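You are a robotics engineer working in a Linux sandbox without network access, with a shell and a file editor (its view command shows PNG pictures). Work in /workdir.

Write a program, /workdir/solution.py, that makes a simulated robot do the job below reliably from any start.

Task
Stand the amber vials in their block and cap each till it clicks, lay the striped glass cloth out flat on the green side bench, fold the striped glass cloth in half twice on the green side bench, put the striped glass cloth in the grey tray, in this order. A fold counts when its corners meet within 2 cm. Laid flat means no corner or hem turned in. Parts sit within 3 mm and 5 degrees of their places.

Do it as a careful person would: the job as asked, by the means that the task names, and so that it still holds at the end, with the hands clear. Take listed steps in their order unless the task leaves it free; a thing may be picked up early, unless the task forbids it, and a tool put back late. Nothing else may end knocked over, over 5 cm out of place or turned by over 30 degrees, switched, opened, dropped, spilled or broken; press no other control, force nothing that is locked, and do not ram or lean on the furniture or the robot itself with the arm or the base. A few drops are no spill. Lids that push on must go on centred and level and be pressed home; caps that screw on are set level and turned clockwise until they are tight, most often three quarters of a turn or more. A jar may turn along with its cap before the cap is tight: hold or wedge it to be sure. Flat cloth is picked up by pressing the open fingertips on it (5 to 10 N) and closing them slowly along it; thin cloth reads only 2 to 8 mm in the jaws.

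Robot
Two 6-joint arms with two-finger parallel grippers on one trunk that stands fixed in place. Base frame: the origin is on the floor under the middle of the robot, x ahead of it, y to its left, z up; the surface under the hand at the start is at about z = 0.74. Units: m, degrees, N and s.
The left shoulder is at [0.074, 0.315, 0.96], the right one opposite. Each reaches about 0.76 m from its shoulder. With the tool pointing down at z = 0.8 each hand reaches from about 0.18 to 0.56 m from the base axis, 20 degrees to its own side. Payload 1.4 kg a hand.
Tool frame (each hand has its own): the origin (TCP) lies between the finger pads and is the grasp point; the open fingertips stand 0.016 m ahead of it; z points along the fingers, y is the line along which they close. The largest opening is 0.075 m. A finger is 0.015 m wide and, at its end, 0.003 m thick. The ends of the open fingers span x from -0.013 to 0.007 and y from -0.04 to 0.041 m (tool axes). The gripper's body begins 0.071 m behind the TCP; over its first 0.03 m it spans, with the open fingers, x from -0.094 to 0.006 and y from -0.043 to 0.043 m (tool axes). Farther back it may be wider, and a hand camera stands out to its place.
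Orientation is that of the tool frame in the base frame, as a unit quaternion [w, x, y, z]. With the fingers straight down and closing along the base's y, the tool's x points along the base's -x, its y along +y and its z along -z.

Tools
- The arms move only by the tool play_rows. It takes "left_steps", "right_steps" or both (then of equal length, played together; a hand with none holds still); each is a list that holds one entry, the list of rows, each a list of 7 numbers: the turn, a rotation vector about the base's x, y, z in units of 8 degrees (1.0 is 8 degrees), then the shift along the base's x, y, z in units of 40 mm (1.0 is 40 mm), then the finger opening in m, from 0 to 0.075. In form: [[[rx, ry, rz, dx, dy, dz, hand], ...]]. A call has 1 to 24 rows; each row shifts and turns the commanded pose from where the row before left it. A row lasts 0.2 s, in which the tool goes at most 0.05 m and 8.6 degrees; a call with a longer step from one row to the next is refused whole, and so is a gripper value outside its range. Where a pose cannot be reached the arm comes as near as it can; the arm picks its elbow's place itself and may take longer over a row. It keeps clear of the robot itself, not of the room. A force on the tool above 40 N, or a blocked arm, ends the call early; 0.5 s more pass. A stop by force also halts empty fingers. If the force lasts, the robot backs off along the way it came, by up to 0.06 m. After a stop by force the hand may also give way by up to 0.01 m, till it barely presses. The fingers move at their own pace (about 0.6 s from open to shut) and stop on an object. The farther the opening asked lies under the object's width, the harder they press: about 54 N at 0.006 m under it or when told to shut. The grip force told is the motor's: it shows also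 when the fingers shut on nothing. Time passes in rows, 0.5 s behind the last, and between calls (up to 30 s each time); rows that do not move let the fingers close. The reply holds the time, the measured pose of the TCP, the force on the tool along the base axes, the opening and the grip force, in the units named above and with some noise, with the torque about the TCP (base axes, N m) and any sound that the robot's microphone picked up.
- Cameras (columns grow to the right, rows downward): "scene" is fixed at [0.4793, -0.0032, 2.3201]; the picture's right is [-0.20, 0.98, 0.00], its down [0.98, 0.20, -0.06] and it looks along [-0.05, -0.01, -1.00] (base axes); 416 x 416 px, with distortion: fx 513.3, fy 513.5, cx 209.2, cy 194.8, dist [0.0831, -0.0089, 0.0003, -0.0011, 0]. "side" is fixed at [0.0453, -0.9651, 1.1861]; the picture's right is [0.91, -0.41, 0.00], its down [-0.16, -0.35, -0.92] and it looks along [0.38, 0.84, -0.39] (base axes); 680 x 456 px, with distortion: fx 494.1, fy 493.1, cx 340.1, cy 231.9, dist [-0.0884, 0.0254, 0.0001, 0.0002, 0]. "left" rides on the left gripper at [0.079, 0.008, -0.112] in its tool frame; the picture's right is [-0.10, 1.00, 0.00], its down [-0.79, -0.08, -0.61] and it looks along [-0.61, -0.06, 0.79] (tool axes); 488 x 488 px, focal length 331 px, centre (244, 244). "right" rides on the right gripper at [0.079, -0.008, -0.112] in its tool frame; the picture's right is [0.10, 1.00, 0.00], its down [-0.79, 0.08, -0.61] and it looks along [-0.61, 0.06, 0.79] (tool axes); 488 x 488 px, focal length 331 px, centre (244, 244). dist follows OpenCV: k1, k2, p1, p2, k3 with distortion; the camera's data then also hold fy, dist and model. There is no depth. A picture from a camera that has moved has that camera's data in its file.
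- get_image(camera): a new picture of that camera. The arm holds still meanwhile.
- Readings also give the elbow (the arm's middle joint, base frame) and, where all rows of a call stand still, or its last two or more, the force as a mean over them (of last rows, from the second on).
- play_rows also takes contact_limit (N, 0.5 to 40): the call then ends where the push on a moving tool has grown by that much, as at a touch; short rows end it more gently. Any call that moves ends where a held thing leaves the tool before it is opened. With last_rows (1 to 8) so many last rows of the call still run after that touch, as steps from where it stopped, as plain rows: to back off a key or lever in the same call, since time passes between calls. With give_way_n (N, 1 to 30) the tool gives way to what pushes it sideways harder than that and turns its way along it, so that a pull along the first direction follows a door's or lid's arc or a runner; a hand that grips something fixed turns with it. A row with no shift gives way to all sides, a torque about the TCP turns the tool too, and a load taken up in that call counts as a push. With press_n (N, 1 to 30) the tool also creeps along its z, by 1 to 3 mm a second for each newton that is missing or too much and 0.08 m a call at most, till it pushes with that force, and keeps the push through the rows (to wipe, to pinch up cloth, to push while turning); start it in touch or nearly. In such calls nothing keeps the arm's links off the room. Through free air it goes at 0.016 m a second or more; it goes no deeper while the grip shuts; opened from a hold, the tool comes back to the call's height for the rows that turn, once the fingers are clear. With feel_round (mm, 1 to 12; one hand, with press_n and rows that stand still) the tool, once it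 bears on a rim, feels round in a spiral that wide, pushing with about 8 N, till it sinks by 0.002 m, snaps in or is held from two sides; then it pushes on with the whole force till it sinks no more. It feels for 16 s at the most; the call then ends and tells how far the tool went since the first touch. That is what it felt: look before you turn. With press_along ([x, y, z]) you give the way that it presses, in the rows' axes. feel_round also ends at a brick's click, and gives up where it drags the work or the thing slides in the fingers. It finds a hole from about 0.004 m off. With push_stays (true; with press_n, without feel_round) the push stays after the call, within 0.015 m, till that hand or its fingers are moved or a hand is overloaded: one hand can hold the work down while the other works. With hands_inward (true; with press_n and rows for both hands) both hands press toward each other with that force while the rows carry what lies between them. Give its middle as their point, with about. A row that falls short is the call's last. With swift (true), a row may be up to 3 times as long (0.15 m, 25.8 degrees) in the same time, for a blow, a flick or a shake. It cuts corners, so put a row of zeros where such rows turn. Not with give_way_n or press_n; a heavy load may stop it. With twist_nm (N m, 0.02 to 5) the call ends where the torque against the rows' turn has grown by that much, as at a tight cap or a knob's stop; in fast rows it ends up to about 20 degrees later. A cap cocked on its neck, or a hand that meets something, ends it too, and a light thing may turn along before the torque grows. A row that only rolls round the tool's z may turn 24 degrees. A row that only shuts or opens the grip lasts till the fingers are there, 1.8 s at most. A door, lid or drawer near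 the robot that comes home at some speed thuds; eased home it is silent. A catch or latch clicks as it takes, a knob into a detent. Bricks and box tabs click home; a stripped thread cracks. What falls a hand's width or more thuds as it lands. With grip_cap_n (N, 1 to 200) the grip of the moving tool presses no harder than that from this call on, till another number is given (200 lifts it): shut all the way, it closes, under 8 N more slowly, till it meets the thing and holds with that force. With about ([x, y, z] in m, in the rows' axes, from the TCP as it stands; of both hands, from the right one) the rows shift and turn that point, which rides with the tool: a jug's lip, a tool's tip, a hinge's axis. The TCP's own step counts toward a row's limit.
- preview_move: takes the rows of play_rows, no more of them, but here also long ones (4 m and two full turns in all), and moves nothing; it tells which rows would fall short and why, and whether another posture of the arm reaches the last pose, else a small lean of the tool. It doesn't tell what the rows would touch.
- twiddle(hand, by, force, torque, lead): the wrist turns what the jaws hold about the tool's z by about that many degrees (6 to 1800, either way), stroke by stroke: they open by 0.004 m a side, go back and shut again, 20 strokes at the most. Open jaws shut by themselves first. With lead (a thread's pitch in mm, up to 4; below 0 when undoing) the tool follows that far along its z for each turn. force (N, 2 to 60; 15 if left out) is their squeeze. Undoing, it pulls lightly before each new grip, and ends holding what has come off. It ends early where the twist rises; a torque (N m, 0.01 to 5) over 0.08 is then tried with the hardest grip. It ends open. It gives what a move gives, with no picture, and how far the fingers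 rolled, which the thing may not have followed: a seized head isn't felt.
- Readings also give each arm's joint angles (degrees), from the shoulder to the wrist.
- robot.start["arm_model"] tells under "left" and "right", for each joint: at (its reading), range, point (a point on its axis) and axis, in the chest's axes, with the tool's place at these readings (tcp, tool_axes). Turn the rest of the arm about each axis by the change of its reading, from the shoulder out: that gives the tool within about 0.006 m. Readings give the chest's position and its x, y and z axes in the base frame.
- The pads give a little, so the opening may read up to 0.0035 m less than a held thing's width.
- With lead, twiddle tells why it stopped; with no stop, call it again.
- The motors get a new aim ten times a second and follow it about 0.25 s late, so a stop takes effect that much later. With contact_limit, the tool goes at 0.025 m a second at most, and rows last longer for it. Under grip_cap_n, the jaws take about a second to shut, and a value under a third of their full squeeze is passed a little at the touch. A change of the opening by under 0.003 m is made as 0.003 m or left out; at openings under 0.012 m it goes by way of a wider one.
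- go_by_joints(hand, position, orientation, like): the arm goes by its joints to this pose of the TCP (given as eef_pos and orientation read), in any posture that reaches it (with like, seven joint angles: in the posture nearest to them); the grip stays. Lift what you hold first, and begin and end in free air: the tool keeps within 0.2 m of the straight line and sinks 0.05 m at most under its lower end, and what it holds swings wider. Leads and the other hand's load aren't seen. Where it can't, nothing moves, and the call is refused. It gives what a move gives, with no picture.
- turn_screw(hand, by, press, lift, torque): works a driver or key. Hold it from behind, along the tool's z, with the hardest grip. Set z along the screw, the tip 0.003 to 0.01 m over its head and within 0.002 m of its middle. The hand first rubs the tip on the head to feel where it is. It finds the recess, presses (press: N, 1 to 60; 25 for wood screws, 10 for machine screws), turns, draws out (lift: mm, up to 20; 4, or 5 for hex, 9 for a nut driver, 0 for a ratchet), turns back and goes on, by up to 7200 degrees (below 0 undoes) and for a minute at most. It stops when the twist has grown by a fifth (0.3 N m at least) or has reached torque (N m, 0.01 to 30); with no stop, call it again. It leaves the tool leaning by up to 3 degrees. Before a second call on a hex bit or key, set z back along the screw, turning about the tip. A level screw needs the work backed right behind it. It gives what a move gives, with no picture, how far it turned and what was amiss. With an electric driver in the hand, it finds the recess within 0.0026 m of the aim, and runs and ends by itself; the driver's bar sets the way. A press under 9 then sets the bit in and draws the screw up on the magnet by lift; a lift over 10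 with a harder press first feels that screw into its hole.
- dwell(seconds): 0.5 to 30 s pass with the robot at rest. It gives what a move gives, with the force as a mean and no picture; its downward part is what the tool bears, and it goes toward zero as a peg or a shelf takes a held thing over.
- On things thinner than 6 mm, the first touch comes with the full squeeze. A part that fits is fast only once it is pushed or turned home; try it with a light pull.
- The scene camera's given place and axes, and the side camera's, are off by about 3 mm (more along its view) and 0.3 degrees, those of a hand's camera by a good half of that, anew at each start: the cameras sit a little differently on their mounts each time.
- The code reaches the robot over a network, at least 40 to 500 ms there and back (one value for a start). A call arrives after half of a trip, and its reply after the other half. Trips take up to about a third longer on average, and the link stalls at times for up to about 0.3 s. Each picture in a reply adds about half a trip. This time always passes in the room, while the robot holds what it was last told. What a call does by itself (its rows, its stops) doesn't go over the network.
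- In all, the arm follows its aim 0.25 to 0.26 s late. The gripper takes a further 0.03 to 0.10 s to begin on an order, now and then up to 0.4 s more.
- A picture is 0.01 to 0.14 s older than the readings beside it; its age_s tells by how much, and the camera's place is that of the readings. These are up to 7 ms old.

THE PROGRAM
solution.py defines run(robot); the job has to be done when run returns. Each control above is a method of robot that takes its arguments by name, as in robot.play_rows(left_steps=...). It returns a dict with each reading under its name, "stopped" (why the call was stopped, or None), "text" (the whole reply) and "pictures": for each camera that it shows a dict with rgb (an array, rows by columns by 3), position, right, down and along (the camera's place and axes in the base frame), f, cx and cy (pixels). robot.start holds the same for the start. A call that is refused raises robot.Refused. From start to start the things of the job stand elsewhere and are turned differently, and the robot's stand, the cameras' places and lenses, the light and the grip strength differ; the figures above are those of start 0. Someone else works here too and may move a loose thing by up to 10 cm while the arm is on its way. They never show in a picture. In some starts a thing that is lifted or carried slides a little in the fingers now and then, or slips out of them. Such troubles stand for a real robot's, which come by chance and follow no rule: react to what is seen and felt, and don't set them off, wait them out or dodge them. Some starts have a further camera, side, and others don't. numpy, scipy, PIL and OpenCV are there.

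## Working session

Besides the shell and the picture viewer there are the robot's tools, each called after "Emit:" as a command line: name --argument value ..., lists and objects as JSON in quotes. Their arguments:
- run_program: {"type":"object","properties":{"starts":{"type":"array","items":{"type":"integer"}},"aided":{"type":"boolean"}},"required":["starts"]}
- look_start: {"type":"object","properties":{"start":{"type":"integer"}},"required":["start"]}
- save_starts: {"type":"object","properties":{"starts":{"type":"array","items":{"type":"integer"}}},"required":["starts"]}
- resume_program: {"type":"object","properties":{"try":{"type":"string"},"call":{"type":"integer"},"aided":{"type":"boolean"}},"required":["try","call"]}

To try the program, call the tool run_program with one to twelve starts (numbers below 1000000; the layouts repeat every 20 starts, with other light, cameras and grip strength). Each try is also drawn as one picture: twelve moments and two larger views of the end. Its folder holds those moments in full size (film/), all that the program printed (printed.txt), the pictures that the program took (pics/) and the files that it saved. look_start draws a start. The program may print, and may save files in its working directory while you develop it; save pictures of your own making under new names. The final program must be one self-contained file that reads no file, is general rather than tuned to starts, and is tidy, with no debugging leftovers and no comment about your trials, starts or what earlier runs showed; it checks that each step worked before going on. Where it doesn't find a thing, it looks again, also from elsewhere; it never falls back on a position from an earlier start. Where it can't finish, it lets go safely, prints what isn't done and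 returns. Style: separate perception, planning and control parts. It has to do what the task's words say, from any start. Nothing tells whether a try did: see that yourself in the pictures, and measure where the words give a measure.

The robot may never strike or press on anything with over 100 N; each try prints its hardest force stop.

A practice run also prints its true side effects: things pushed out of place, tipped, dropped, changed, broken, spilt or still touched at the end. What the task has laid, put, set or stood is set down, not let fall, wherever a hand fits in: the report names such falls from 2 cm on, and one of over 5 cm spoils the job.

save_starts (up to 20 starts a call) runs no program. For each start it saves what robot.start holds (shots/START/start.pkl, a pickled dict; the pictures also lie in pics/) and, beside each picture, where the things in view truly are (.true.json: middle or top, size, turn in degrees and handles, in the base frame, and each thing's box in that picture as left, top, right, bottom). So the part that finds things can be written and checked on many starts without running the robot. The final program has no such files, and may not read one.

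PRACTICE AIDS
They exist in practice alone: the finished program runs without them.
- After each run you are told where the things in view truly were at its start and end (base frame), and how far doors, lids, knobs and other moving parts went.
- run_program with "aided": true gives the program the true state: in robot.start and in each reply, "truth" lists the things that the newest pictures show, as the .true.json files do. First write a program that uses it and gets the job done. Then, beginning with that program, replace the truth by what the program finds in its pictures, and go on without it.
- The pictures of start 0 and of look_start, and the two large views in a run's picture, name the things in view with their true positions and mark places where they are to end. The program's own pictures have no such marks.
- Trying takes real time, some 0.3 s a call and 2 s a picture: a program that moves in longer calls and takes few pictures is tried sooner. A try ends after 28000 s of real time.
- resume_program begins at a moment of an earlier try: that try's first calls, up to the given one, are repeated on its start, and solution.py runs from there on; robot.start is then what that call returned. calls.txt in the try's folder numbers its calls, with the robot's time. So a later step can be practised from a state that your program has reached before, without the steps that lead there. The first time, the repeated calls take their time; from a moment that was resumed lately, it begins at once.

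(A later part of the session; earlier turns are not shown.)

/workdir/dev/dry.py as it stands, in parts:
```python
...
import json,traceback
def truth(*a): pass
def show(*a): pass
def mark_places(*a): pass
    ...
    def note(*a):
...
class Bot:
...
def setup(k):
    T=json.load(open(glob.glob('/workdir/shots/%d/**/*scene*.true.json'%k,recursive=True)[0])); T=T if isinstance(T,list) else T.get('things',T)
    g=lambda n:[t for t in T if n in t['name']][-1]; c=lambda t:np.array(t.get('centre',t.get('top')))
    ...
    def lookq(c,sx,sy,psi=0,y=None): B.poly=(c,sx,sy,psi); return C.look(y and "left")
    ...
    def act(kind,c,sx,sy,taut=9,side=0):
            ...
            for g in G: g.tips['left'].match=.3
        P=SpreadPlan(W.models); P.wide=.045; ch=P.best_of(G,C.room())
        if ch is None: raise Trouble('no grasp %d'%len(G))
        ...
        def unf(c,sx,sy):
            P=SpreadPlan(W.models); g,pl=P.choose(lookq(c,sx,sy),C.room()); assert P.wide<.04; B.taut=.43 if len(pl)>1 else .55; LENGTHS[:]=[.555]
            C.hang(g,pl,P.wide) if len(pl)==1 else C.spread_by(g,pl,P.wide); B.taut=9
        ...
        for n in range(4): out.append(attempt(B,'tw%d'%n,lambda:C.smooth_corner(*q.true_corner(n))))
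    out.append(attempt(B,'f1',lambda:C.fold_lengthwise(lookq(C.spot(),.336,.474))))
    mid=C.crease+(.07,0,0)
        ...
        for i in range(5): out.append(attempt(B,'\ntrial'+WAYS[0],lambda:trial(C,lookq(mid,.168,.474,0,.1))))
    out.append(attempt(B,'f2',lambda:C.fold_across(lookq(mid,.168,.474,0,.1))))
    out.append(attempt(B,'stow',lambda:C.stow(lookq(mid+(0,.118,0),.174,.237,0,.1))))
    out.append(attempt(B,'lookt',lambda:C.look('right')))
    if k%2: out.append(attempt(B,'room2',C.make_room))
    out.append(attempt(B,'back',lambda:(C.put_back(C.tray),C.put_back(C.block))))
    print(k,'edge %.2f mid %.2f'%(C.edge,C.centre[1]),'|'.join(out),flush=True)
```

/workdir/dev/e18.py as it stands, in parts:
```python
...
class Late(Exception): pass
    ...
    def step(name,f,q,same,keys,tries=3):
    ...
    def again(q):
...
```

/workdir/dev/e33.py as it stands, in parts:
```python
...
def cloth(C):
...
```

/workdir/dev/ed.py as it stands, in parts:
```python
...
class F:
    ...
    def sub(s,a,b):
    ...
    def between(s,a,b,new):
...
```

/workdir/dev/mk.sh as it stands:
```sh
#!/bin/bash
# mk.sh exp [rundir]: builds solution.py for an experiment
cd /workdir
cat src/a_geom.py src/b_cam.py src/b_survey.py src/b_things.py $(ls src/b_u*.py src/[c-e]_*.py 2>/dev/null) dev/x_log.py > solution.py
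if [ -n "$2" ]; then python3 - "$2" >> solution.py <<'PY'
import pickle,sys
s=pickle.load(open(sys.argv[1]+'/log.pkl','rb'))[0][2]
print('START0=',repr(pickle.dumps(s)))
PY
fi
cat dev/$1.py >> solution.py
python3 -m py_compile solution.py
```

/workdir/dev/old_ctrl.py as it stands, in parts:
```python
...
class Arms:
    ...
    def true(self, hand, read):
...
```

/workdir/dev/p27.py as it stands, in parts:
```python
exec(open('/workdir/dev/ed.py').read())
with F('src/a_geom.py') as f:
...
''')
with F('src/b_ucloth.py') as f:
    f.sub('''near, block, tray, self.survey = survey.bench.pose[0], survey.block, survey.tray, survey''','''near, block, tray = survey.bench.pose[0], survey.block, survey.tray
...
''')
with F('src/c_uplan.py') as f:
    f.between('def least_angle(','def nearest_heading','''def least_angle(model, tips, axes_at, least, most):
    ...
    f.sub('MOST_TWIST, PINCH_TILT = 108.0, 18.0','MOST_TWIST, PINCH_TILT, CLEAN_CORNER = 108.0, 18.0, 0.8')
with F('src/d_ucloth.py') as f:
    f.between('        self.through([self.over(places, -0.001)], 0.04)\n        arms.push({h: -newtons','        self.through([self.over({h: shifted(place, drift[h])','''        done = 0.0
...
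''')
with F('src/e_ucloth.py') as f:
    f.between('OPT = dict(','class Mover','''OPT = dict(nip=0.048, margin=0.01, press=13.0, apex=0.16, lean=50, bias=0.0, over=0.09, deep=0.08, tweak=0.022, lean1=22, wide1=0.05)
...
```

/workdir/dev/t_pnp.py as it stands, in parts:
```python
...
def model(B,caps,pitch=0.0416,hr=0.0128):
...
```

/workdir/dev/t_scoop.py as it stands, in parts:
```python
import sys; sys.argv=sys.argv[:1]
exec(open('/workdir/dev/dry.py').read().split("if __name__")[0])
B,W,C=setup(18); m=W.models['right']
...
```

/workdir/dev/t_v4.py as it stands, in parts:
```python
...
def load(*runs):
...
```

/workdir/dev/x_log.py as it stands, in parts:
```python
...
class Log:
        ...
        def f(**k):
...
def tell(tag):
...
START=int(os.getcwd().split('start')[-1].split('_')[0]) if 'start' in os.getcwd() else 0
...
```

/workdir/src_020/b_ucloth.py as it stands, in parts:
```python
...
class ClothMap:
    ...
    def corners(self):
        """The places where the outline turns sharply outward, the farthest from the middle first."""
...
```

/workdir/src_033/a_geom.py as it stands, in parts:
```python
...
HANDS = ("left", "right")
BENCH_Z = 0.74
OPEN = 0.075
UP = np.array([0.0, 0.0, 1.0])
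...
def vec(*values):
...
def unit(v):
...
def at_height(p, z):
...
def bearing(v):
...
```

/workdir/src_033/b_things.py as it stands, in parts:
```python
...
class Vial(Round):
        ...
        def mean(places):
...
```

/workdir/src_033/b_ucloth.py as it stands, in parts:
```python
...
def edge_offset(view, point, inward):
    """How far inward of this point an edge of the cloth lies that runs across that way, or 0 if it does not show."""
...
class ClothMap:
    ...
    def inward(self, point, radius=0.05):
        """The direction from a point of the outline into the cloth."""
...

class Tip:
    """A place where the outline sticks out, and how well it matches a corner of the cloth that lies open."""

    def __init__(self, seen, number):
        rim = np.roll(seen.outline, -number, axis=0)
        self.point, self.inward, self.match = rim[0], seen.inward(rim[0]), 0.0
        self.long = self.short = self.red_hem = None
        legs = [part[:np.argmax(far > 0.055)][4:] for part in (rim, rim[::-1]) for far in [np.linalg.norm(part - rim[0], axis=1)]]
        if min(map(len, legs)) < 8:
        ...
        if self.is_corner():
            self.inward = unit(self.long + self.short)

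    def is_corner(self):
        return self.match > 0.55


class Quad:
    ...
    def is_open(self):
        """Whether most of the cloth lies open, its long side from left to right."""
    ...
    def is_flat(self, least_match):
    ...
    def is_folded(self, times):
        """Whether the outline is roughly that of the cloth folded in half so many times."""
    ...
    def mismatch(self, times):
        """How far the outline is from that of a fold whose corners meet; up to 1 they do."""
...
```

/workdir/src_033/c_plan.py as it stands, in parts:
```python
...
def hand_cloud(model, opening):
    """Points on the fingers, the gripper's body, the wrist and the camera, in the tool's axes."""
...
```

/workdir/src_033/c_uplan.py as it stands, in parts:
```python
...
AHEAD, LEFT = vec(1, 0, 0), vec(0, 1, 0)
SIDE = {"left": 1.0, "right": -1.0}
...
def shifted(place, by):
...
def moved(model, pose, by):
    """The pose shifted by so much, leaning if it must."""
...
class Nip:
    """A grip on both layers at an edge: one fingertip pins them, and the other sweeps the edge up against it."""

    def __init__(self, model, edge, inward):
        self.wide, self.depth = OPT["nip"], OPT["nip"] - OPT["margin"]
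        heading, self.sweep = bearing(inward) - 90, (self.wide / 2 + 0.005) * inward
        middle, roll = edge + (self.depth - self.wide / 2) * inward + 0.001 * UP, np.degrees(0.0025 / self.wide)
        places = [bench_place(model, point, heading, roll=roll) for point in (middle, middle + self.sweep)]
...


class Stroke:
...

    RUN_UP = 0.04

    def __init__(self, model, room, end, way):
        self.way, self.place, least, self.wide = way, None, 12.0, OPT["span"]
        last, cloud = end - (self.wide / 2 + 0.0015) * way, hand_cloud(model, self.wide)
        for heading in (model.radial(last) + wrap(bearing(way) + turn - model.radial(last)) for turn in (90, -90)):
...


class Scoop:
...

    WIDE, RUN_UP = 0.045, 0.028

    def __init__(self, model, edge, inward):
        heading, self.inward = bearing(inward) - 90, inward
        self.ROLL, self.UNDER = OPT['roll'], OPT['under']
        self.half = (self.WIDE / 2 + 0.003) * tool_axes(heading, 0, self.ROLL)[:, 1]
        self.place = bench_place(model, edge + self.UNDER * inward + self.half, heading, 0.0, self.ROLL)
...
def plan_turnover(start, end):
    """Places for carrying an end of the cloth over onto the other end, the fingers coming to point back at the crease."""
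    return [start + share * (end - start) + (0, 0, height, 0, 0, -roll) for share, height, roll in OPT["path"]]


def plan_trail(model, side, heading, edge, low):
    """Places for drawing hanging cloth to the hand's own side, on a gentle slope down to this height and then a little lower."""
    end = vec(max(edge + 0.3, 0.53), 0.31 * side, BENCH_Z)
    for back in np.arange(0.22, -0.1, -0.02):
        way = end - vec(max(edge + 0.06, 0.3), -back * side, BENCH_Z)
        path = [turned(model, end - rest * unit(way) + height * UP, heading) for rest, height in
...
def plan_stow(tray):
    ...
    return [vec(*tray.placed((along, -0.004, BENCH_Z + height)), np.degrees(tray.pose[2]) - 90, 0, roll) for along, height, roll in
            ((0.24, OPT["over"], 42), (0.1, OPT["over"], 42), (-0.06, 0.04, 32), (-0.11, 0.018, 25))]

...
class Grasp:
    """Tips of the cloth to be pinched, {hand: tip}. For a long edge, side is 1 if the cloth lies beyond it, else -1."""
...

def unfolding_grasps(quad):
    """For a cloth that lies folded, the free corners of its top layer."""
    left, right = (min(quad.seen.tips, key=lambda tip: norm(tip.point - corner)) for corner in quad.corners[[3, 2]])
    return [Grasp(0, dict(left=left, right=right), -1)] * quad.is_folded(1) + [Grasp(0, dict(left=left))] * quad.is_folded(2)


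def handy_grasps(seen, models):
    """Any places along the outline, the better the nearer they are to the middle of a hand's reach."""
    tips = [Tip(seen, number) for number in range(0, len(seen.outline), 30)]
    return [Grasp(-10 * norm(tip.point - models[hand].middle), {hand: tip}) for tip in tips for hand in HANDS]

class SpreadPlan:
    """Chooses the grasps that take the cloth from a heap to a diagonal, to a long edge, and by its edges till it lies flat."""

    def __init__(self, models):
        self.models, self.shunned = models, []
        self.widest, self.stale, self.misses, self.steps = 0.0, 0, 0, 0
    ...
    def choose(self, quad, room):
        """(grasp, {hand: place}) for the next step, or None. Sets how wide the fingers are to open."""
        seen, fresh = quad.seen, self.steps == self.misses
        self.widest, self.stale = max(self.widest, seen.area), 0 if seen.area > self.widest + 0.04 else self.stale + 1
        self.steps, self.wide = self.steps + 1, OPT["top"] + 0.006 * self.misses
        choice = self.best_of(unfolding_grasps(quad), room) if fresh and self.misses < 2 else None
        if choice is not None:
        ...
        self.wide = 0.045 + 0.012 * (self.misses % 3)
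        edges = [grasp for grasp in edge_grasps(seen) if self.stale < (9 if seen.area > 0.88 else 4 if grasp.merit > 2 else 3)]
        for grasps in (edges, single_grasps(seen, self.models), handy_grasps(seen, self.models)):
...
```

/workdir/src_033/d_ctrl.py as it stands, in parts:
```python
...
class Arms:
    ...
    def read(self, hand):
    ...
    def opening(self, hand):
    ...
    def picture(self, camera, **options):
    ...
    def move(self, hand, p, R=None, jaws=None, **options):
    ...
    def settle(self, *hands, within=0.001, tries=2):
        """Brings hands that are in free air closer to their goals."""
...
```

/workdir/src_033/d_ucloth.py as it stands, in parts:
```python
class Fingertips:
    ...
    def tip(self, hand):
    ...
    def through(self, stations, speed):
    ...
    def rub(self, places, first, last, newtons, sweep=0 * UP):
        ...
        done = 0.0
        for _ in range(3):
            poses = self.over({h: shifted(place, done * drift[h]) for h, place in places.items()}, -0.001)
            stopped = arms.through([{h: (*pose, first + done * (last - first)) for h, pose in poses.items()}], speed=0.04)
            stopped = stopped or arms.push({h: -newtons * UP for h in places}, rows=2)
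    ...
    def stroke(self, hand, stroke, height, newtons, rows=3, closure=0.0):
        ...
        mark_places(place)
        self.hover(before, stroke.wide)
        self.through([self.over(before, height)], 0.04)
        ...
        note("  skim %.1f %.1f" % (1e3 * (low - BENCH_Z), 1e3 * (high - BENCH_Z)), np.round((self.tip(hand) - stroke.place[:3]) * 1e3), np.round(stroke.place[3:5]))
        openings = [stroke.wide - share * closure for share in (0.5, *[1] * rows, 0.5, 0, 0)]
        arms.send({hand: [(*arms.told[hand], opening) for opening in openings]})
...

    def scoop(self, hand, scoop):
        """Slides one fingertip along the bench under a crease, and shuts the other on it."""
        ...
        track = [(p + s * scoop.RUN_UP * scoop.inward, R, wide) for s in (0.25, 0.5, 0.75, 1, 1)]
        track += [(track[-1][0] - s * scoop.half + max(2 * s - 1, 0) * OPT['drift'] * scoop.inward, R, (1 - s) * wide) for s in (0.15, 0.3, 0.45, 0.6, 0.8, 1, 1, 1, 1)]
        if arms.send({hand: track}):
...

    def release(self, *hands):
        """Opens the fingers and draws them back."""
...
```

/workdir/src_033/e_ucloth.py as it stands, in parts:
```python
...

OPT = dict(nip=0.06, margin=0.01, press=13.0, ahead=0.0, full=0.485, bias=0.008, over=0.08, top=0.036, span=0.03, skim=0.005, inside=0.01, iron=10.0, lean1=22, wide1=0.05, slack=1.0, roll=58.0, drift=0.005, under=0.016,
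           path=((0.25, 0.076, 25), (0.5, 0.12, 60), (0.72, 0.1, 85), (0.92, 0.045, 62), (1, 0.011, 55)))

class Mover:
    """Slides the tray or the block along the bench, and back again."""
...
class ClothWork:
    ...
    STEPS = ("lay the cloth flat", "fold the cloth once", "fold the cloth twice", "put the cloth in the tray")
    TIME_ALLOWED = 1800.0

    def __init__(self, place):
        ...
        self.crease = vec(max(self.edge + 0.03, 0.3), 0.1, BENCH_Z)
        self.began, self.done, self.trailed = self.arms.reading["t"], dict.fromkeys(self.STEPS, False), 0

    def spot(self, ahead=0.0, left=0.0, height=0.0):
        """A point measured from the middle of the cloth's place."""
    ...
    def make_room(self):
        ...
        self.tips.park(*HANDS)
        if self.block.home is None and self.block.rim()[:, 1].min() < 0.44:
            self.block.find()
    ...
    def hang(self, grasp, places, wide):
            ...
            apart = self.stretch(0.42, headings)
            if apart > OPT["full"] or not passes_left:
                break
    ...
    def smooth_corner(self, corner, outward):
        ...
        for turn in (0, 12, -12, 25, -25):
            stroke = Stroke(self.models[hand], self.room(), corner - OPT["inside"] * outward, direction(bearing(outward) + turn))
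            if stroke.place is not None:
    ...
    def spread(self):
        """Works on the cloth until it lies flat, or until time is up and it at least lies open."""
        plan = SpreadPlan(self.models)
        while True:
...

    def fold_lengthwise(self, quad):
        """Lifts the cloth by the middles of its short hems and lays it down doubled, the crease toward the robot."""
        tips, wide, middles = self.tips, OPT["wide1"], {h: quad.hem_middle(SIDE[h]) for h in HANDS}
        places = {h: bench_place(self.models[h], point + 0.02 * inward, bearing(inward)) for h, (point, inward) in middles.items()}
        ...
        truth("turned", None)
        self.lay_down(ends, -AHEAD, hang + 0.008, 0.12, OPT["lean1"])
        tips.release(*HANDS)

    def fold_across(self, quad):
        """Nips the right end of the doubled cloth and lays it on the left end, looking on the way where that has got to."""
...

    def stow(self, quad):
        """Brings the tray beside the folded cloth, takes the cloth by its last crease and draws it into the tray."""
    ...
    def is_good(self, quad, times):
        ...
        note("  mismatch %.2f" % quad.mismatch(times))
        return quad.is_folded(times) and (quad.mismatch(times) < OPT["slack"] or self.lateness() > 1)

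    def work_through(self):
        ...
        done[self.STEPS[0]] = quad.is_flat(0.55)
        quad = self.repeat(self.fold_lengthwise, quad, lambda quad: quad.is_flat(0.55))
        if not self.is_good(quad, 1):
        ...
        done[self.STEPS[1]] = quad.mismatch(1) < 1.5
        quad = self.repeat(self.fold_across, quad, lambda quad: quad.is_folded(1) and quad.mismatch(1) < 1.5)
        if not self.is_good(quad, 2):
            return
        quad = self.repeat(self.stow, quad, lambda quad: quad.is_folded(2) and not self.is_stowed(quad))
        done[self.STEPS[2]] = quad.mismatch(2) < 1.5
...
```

```bash
cd /workdir; python3 - <<'E'
import json,glob
for k in (8,10,16,18):
    T=json.load(open(glob.glob('/workdir/shots/%d/**/*scene*.true.json'%k,recursive=True)[0])); T=T if isinstance(T,list) else T.get('things',T)
    print(k,[(t['name'][:5],[round(v,2) for v in t.get('centre',t.get('top'))[:2]]) for t in T if 'vial' in t['name'] or 'cap' in t['name']])
exec(open('/workdir/dev/ed.py').read())
with F('src/e_ucloth.py') as f:
    f.between("OPT = dict(","class Mover:","\n")
    f.sub('self.block.rim()[:, 1].min() < 0.44','self.block.rim()[:, 1].min() < 0.5')
    f.sub('apart > OPT["full"]','apart > 0.515')
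    f.sub('corner - OPT["inside"] * outward','corner - 0.01 * outward')
    f.sub('self.tips, OPT["wide1"],','self.tips, 0.05,')
    f.sub('0.12, OPT["lean1"])','0.12, 22.0)')
    f.sub('def fold_lengthwise(self, quad):','def fold_lengthwise(self, quad, tried):')
    f.sub('def stow(self, quad):','def stow(self, quad, tried):')
    f.between("    def fold_across(self, quad):","    def stow(self",'''    def fold_across(self, quad, tried):
        """Nips the right end of the doubled cloth and lays it on the left end, looking on the way where that has got to.

        A nip that holds only one layer is put down again, to be made nearer to the crease."""
        tips, hand, ahead = self.tips, "left", 0.006 - 0.012 * tried
        (edge, inward), (hem, back) = quad.end(-1, ahead), quad.end(1, ahead)
        nip = Nip(self.models[hand], edge, inward)
        tips.pinch({hand: nip.place}, nip.WIDE, 13.0, nip.sweep)
        start = shifted(nip.place, nip.sweep)
        if self.arms.opening(hand) < 0.0033 and tried < 2:
            return tips.rub({hand: shifted(start, -0.008 * inward)}, 0.0, nip.WIDE, 5.0, -nip.sweep)
        end = vec(*(hem + (nip.DEPTH - 0.01) * back), bearing(-back) - 90, start[4], 0)
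        note("  nip", np.round(edge * 1e3), np.round(hem * 1e3), np.round(start, 3), np.round(end, 3)); mark_places({0: end})
        *path, last = plan_turnover(start, end)
        tips.carry(*[{hand: place} for place in path], speed=0.11)
        self.arms.settle(hand, within=0.002)
        offset = edge_offset(self.arms.picture(hand), hem, back)
        tell("over"); note("  offset %.1f" % (offset * 1e3))
        tips.carry({hand: shifted(last, offset * back + 0.004 * AHEAD)}, speed=0.1)
        self.arms.settle(hand, within=0.002)
        truth("laid", hand); note("  at", np.round((tips.tip(hand) - end[:3]) * 1e3))
        tips.comb_out(hand, -back)

    def brush(self, quad, tried):
        """Skims outward over the open end of the folded cloth, so that flaps that have fallen back turn over again."""
        hand = "left"
        self.tips.skim(hand, *plan_brush(*quad.end(1, 0.015)))

''')
    f.sub('''        for _ in range(3):
            vary(step.__name__, None)
            self.attempt(step, quad)''','''        for tried in range(3):
            vary(step.__name__, None)
            self.attempt(step, quad, tried)''')
    f.sub('quad.mismatch(times) < OPT["slack"]','quad.mismatch(times) < self.SLACK[times - 1]')
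    f.sub('    TIME_ALLOWED = 1800.0\n','    TIME_ALLOWED, SLACK = 1800.0, (1.5, 1.5)\n')
    f.sub('lambda quad: quad.is_folded(1) and quad.mismatch(1) < 1.5)','lambda quad: quad.is_folded(1) and quad.mismatch(1) < 2.5)')
    f.sub('''        if not self.is_good(quad, 2):
            return
        quad = self.repeat(self.stow''','''        if quad.is_folded(2):
            note("  mismatch %.2f" % quad.mismatch(2))
            quad = self.repeat(self.brush, quad, lambda quad: False)
        if not self.is_good(quad, 2):
            return
        quad = self.repeat(self.stow''')
    f.sub('plan = SpreadPlan(self.models)','plan, self.doubled = SpreadPlan(self.models, self.doubled), False')
    f.sub('''        quad = self.repeat(self.fold_lengthwise,''','''        self.doubled = True
        quad = self.repeat(self.fold_lengthwise,''')
    f.sub('''dict.fromkeys(self.STEPS, False), 0
''','''dict.fromkeys(self.STEPS, False), 0
        self.doubled = False
''')
with F('src/c_uplan.py') as f:
    f.sub('''    def __init__(self, model, edge, inward):
        self.wide, self.depth = OPT["nip"], OPT["nip"] - OPT["margin"]
        heading, self.sweep = bearing(inward) - 90, (self.wide / 2 + 0.005) * inward
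        middle, roll = edge + (self.depth - self.wide / 2) * inward + 0.001 * UP, np.degrees(0.0025 / self.wide)''','''    WIDE, DEPTH = 0.048, 0.038

    def __init__(self, model, edge, inward):
        heading, self.sweep = bearing(inward) - 90, (self.WIDE / 2 + 0.005) * inward
        middle, roll = edge + (self.DEPTH - self.WIDE / 2) * inward + 0.001 * UP, np.degrees(0.0025 / self.WIDE)''')
    f.sub('''    RUN_UP = 0.04

    def __init__(self, model, room, end, way):
        self.way, self.place, least, self.wide = way, None, 12.0, OPT["span"]
        last, cloud = end - (self.wide / 2 + 0.0015) * way, hand_cloud(model, self.wide)''','''    WIDE, RUN_UP = 0.03, 0.04

    def __init__(self, model, room, end, way):
        self.way, self.place, least = way, None, 12.0
        last, cloud = end - (self.WIDE / 2 + 0.0015) * way, hand_cloud(model, self.WIDE)''')
    f.sub("    WIDE, RUN_UP = 0.045, 0.028\n","    WIDE, RUN_UP, ROLL, UNDER = 0.045, 0.028, 58.0, 0.016\n")
    f.sub("        self.ROLL, self.UNDER = OPT['roll'], OPT['under']\n","")
    f.sub('''    return [start + share * (end - start) + (0, 0, height, 0, 0, -roll) for share, height, roll in OPT["path"]]
''','''    return [start + share * (end - start) + (0, 0, height, 0, 0, -roll) for share, height, roll in
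            ((0.25, 0.076, 25), (0.5, 0.12, 60), (0.72, 0.1, 85), (0.92, 0.045, 62), (1, 0.011, 55))]


def plan_brush(edge, inward):
    """The first and the last place for skimming over an end of the cloth, the fingers side by side and their tips leading."""
    return [vec(*at_height(edge + depth * inward, BENCH_Z + 0.013), bearing(inward), -10, 0) for depth in (0.085, -0.02)]
''')
    f.sub('((0.24, OPT["over"], 42), (0.1, OPT["over"], 42),','((0.24, 0.08, 42), (0.1, 0.08, 42),')
    f.between("def unfolding_grasps(quad):","def handy_grasps",'''def unfolding_grasps(quad):
    """For a cloth that lies folded, places on its top layer: near the free corners after one fold, else in the middle."""
    seen = quad.seen
    if not quad.is_folded(1):
        return [Grasp(0, {hand: Spot(seen.cells.mean(axis=0), SIDE[hand] * -LEFT)}) for hand in HANDS]
    ways = {hand: unit(-quad.ahead - SIDE[hand] * quad.left) for hand in HANDS}
    return [Grasp(0, {h: Spot(corner + 0.033 * ways[h], ways[h]) for h, corner in zip(HANDS, quad.corners[[3, 2]])}, -1)]


''')
    f.sub('''    def __init__(self, models):
        self.models, self.shunned = models, []''','''    def __init__(self, models, folded):
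        self.models, self.folded, self.shunned = models, folded, []''')
    f.sub('seen, fresh = quad.seen, self.steps == self.misses\n','seen, folded = quad.seen, self.folded and self.steps == self.misses < 2 and quad.seen.area < 0.65\n')
    f.sub('OPT["top"] + 0.006','0.036 + 0.006')
    f.sub('if fresh and self.misses < 2 else None','if folded else None')
    f.sub('(9 if seen.area > 0.88 else 4 if grasp.merit > 2 else 3)','(9 if seen.area > 0.88 else 3 if grasp.merit > 2 else 2)')
with F('src/b_ucloth.py') as f:
    f.sub('''class Tip:
    """A place where the outline sticks out, and how well it matches a corner of the cloth that lies open."""

    def __init__(self, seen, number):
        rim = np.roll(seen.outline, -number, axis=0)
        self.point, self.inward, self.match = rim[0], seen.inward(rim[0]), 0.0
        self.long = self.short = self.red_hem = None
''','''class Spot:
    """A place on the cloth, the way into the cloth from there, and how well it matches a corner that lies open."""

    def __init__(self, point, inward):
        self.point, self.inward, self.match = point, inward, 0.0
        self.long = self.short = self.red_hem = None

    def is_corner(self):
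        return self.match > 0.55


class Tip(Spot):
    """A place where the outline sticks out."""

    def __init__(self, seen, number):
        rim = np.roll(seen.outline, -number, axis=0)
        super().__init__(rim[0], seen.inward(rim[0]))
''')
    f.sub('''            self.inward = unit(self.long + self.short)

    def is_corner(self):
        return self.match > 0.55
''','''            self.inward = unit(self.long + self.short)
''')
with F('src/d_ucloth.py') as f:
    f.sub("OPT['drift']","0.005")
    f.sub("self.hover(before, stroke.wide)","self.hover(before, stroke.WIDE)")
    f.sub("[stroke.wide - share","[stroke.WIDE - share")
    f.sub('''    def scoop(self, hand, scoop):''','''    def skim(self, hand, first, last):
        """Moves the open fingertips from one place to another, just over the cloth."""
        self.hover({hand: first}, OPEN)
        self.through([self.over({hand: first}, 0.0)], 0.04)
        self.arms.settle(hand, within=0.0015)
        note("  skim", np.round((self.tip(hand) - first[:3]) * 1e3))
        self.through([self.over({hand: last}, 0.0)], 0.06)
        note("  skim", np.round((self.tip(hand) - last[:3]) * 1e3))
        self.through([self.over({hand: last}, 0.05)], 0.1)

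    def scoop(self, hand, scoop):''')
    f.sub('''    def release(self, *hands):''','''    def comb_out(self, hand, way):
        """Lets go by raising the upper finger and draws the fingers out low, so that the cloth's edge falls that way."""
        arms, (p, R), wide = self.arms, self.arms.goal[hand], 0.016
        p = p + 0.006 * np.sign(R[2, 1]) * R[:, 1]
        arms.move(hand, p, R, wide, speed=0.05)
        arms.move(hand, p + 0.045 * way, R, wide, speed=0.06)
        arms.move(hand, *moved(arms.model[hand], (p + 0.045 * way, R), 0.04 * UP), speed=0.1)

    def release(self, *hands):''')
E
grep -n OPT src/*.py
cat > dev/e34.py <<'E'
import traceback
class Late(Exception): pass
def now(): return [l[2]['t'] for l in _R[0].log if l[2].get('t') is not None][-1]
LIMIT=[760]
def vary(tag,g):
    if tag in ('fold_lengthwise','fold_across','brush','stow'): return note({'fold_across':'FOLD 2','brush':'BRUSH','stow':'STOW'}.get(tag,'FOLD 1'))
    if now()>LIMIT[0]: raise Late()
    if tag=='iron': return note('IRON',g)
    note('V',tag,dict(side=int(g.side),merit=round(float(g.merit),1),m=[round(float(t.match),2) for t in g.tips.values()]))
def tell_quad(q): note('Q %.2f'%q.seen.area,np.round(q.sides*1e3),np.round(q.matches,2),'%.0f %.0f'%(q.bulge*1e3,q.dent*1e3),'flat' if q.is_flat(.8) else '')
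_done=SpreadPlan.is_done
def is_done(self,quad):
    _done(self,quad); return quad.is_flat(np.interp(self.open_looks,(1,3,5),(.75,.6,.2))) or quad.is_open() and (now()>LIMIT[0]-60 or self.open_looks>5)
SpreadPlan.is_done=is_done
_stow=ClothWork.stow; N=[0]
_good=ClothWork.is_good
def is_good(self,quad,times):
    r=_good(self,quad,times)
    if times==2 and not self.is_stowed(quad):
        N[0]+=1
        return r and N[0]==1 and START%40>=20
    return r
ClothWork.is_good=is_good
def go(R):
    W=Workplace(R); W.calibrate()
    C=ClothWork(W); C.TIME_ALLOWED=1e5; C.SLACK=(4.0,9.0); crashes=0
    try:
        while now()<LIMIT[0]-120:
            note('CYCLE',now())
            try: C.attempt(C.work_through)
            except Late: raise
            except Exception:
                note('CRASH',traceback.format_exc()); crashes+=1
                if crashes>3: break
                C.let_go()
            note('DONE',[int(v) for v in C.done.values()])
    except Late: pass
E
python3 - <<'E'
exec(open('/workdir/dev/ed.py').read())
with F('dev/dry.py') as f:
    f.sub("P=SpreadPlan(W.models); P.wide","P=SpreadPlan(W.models,False); P.wide")
    f.sub("P=SpreadPlan(W.models); g,pl","P=SpreadPlan(W.models,True); g,pl")
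    f.sub("C.fold_lengthwise(lookq(C.spot(),.336,.474))","C.fold_lengthwise(lookq(C.spot(),.336,.474),0)")
    f.sub("C.fold_across(lookq(mid,.168,.474,0,.1))))","C.fold_across(lookq(mid,.168,.474,0,.1),0)))\n    out.append(attempt(B,'brush',lambda:C.brush(lookq(mid+(0,.118,0),.174,.237,0,.1),0)))")
    f.sub("C.stow(lookq(mid+(0,.118,0),.174,.237,0,.1))","C.stow(lookq(mid+(0,.118,0),.174,.237,0,.1),0)")
    f.sub("def truth(*a): pass","def truth(*a): pass\ndef tell(*a): pass")
    f.sub("    if k%2: out.append(attempt(B,'room2',C.make_room))","    out.append(attempt(B,'room2',C.make_room))\n    if not os.environ.get('FOLDS'): out.append(attempt(B,'unf3',lambda:unf(at_height(W.survey.tray.pose,BENCH_Z),.237,.174)))")
E
(python3 dev/dry.py 8 & python3 dev/dry.py 18; wait) 2>&1 | cut -c1-1500
```

```text
8 [('amber', [0.35, 0.77]), ('amber', [0.42, 0.75]), ('amber', [0.64, 0.53]), ('amber', [0.3, 0.31]), ('white', [0.4, 0.31]), ('white', [0.51, 0.54]), ('white', [0.31, 0.54]), ('white', [0.49, 0.68]), ('long ', [0.39, 0.53])]
10 [('amber', [0.55, 0.6]), ('amber', [0.44, 0.77]), ('amber', [0.28, 0.8]), ('amber', [0.57, 0.74]), ('white', [0.32, 0.58]), ('white', [0.29, 0.68]), ('white', [0.51, 0.53]), ('white', [0.39, 0.4]), ('long ', [0.39, 0.63])]
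16 [('amber', [0.38, 0.58]), ('amber', [0.55, 0.51]), ('amber', [0.36, 0.39]), ('amber', [0.32, 0.28]), ('white', [0.31, 0.46]), ('white', [0.34, 0.53]), ('white', [0.6, 0.39]), ('white', [0.39, 0.28]), ('long ', [0.44, 0.48])]
18 [('amber', [0.41, 0.57]), ('amber', [0.33, 0.46]), ('amber', [0.42, 0.4]), ('amber', [0.48, 0.53]), ('white', [0.33, 0.28]), ('white', [0.35, 0.35]), ('white', [0.39, 0.46]), ('white', [0.62, 0.37]), ('long ', [0.49, 0.38])]
8 edge 0.19 mid 0.02  room 34s g352 t258 l20 | hang 120s g57 t185@9/trai179/lay169:6/7 l91 | hang 120s g57 t185@9/trai179/lay169:6/7 l91 | edge1 45s g166 t272 l64 | edge-1 43s g174 t222 l23 | unf1 43s g138 t222 l24 | unf2 122s g30 t94@/find186/view132:2/3 l91 | tw0 15s g267 t325 l12 | tw1 15s g406 t291 l7 | tw2 15s g419 t293 l18 | tw3 17s g459 t407 l18 | f1 33s g213 t251 l29 | f2 35s g176 t189@look146/view132:6/7 l84 | brush 19s g176 t188@look146/view132:6/7 l57 | stow 53s g176 t188@look146/view132:6/7 l58 | lookt 18s g392 t234 l24 | room2 18s g376 t258 l7 | unf3 123s g58 t189@9/trai179/lay169:6/7 l86 TROUBLE the trailing corner was not caught| back 31s g108 t201 l21 
18 edge 0.29 mid 0.02  room 33s g352 t258 l20 | hang 115s g52 t219 l94 | hang 112s g53 t218 l94 | edge1 44s g174 t307 l69 | edge-1 44s g181 t218 l32 | unf1 51s g141 t219 l37 | unf2 121s g17 t148@/find186/view132:2/3 l94 | tw0 15s g268 t338 l16 | tw1 16s g411 t323 l8 | tw2 15s g421 t325 l28 | tw3 18s g467 t406 l28 | f1 33s g217 t263 l33 | f2 35s g191 t211 l84 | brush 19s g192 t210 l58 | stow 52s g192 t205 l58 | lookt 18s g389 t290 l24 | room2 19s g388 t296 l5 | unf3 123s g60 t218 l91 TROUBLE the trailing corner was not caught| back 30s g112 t218 l26 
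```

```bash
cd /workdir; sed -i 's/START%40>=20/START%3==0/; s/^    C=ClothWork(W); C.TIME_ALLOWED=1e5;/    V=VialWork(W); V.run(); note("VIALS",V.filled,V.unclicked,now()); LIMIT[0]=min(now()+740,1180)\n    C=ClothWork(W); C.TIME_ALLOWED=1e5;/' dev/e34.py; tail -16 dev/e34.py; dev/mk.sh e34; cp -r src src_034
```

```text
ClothWork.is_good=is_good
def go(R):
    W=Workplace(R); W.calibrate()
    V=VialWork(W); V.run(); note("VIALS",V.filled,V.unclicked,now()); LIMIT[0]=min(now()+740,1180)
    C=ClothWork(W); C.TIME_ALLOWED=1e5; C.SLACK=(4.0,9.0); crashes=0
    try:
        while now()<LIMIT[0]-120:
            note('CYCLE',now())
            try: C.attempt(C.work_through)
            except Late: raise
            except Exception:
                note('CRASH',traceback.format_exc()); crashes+=1
                if crashes>3: break
                C.let_go()
            note('DONE',[int(v) for v in C.done.values()])
    except Late: pass
```

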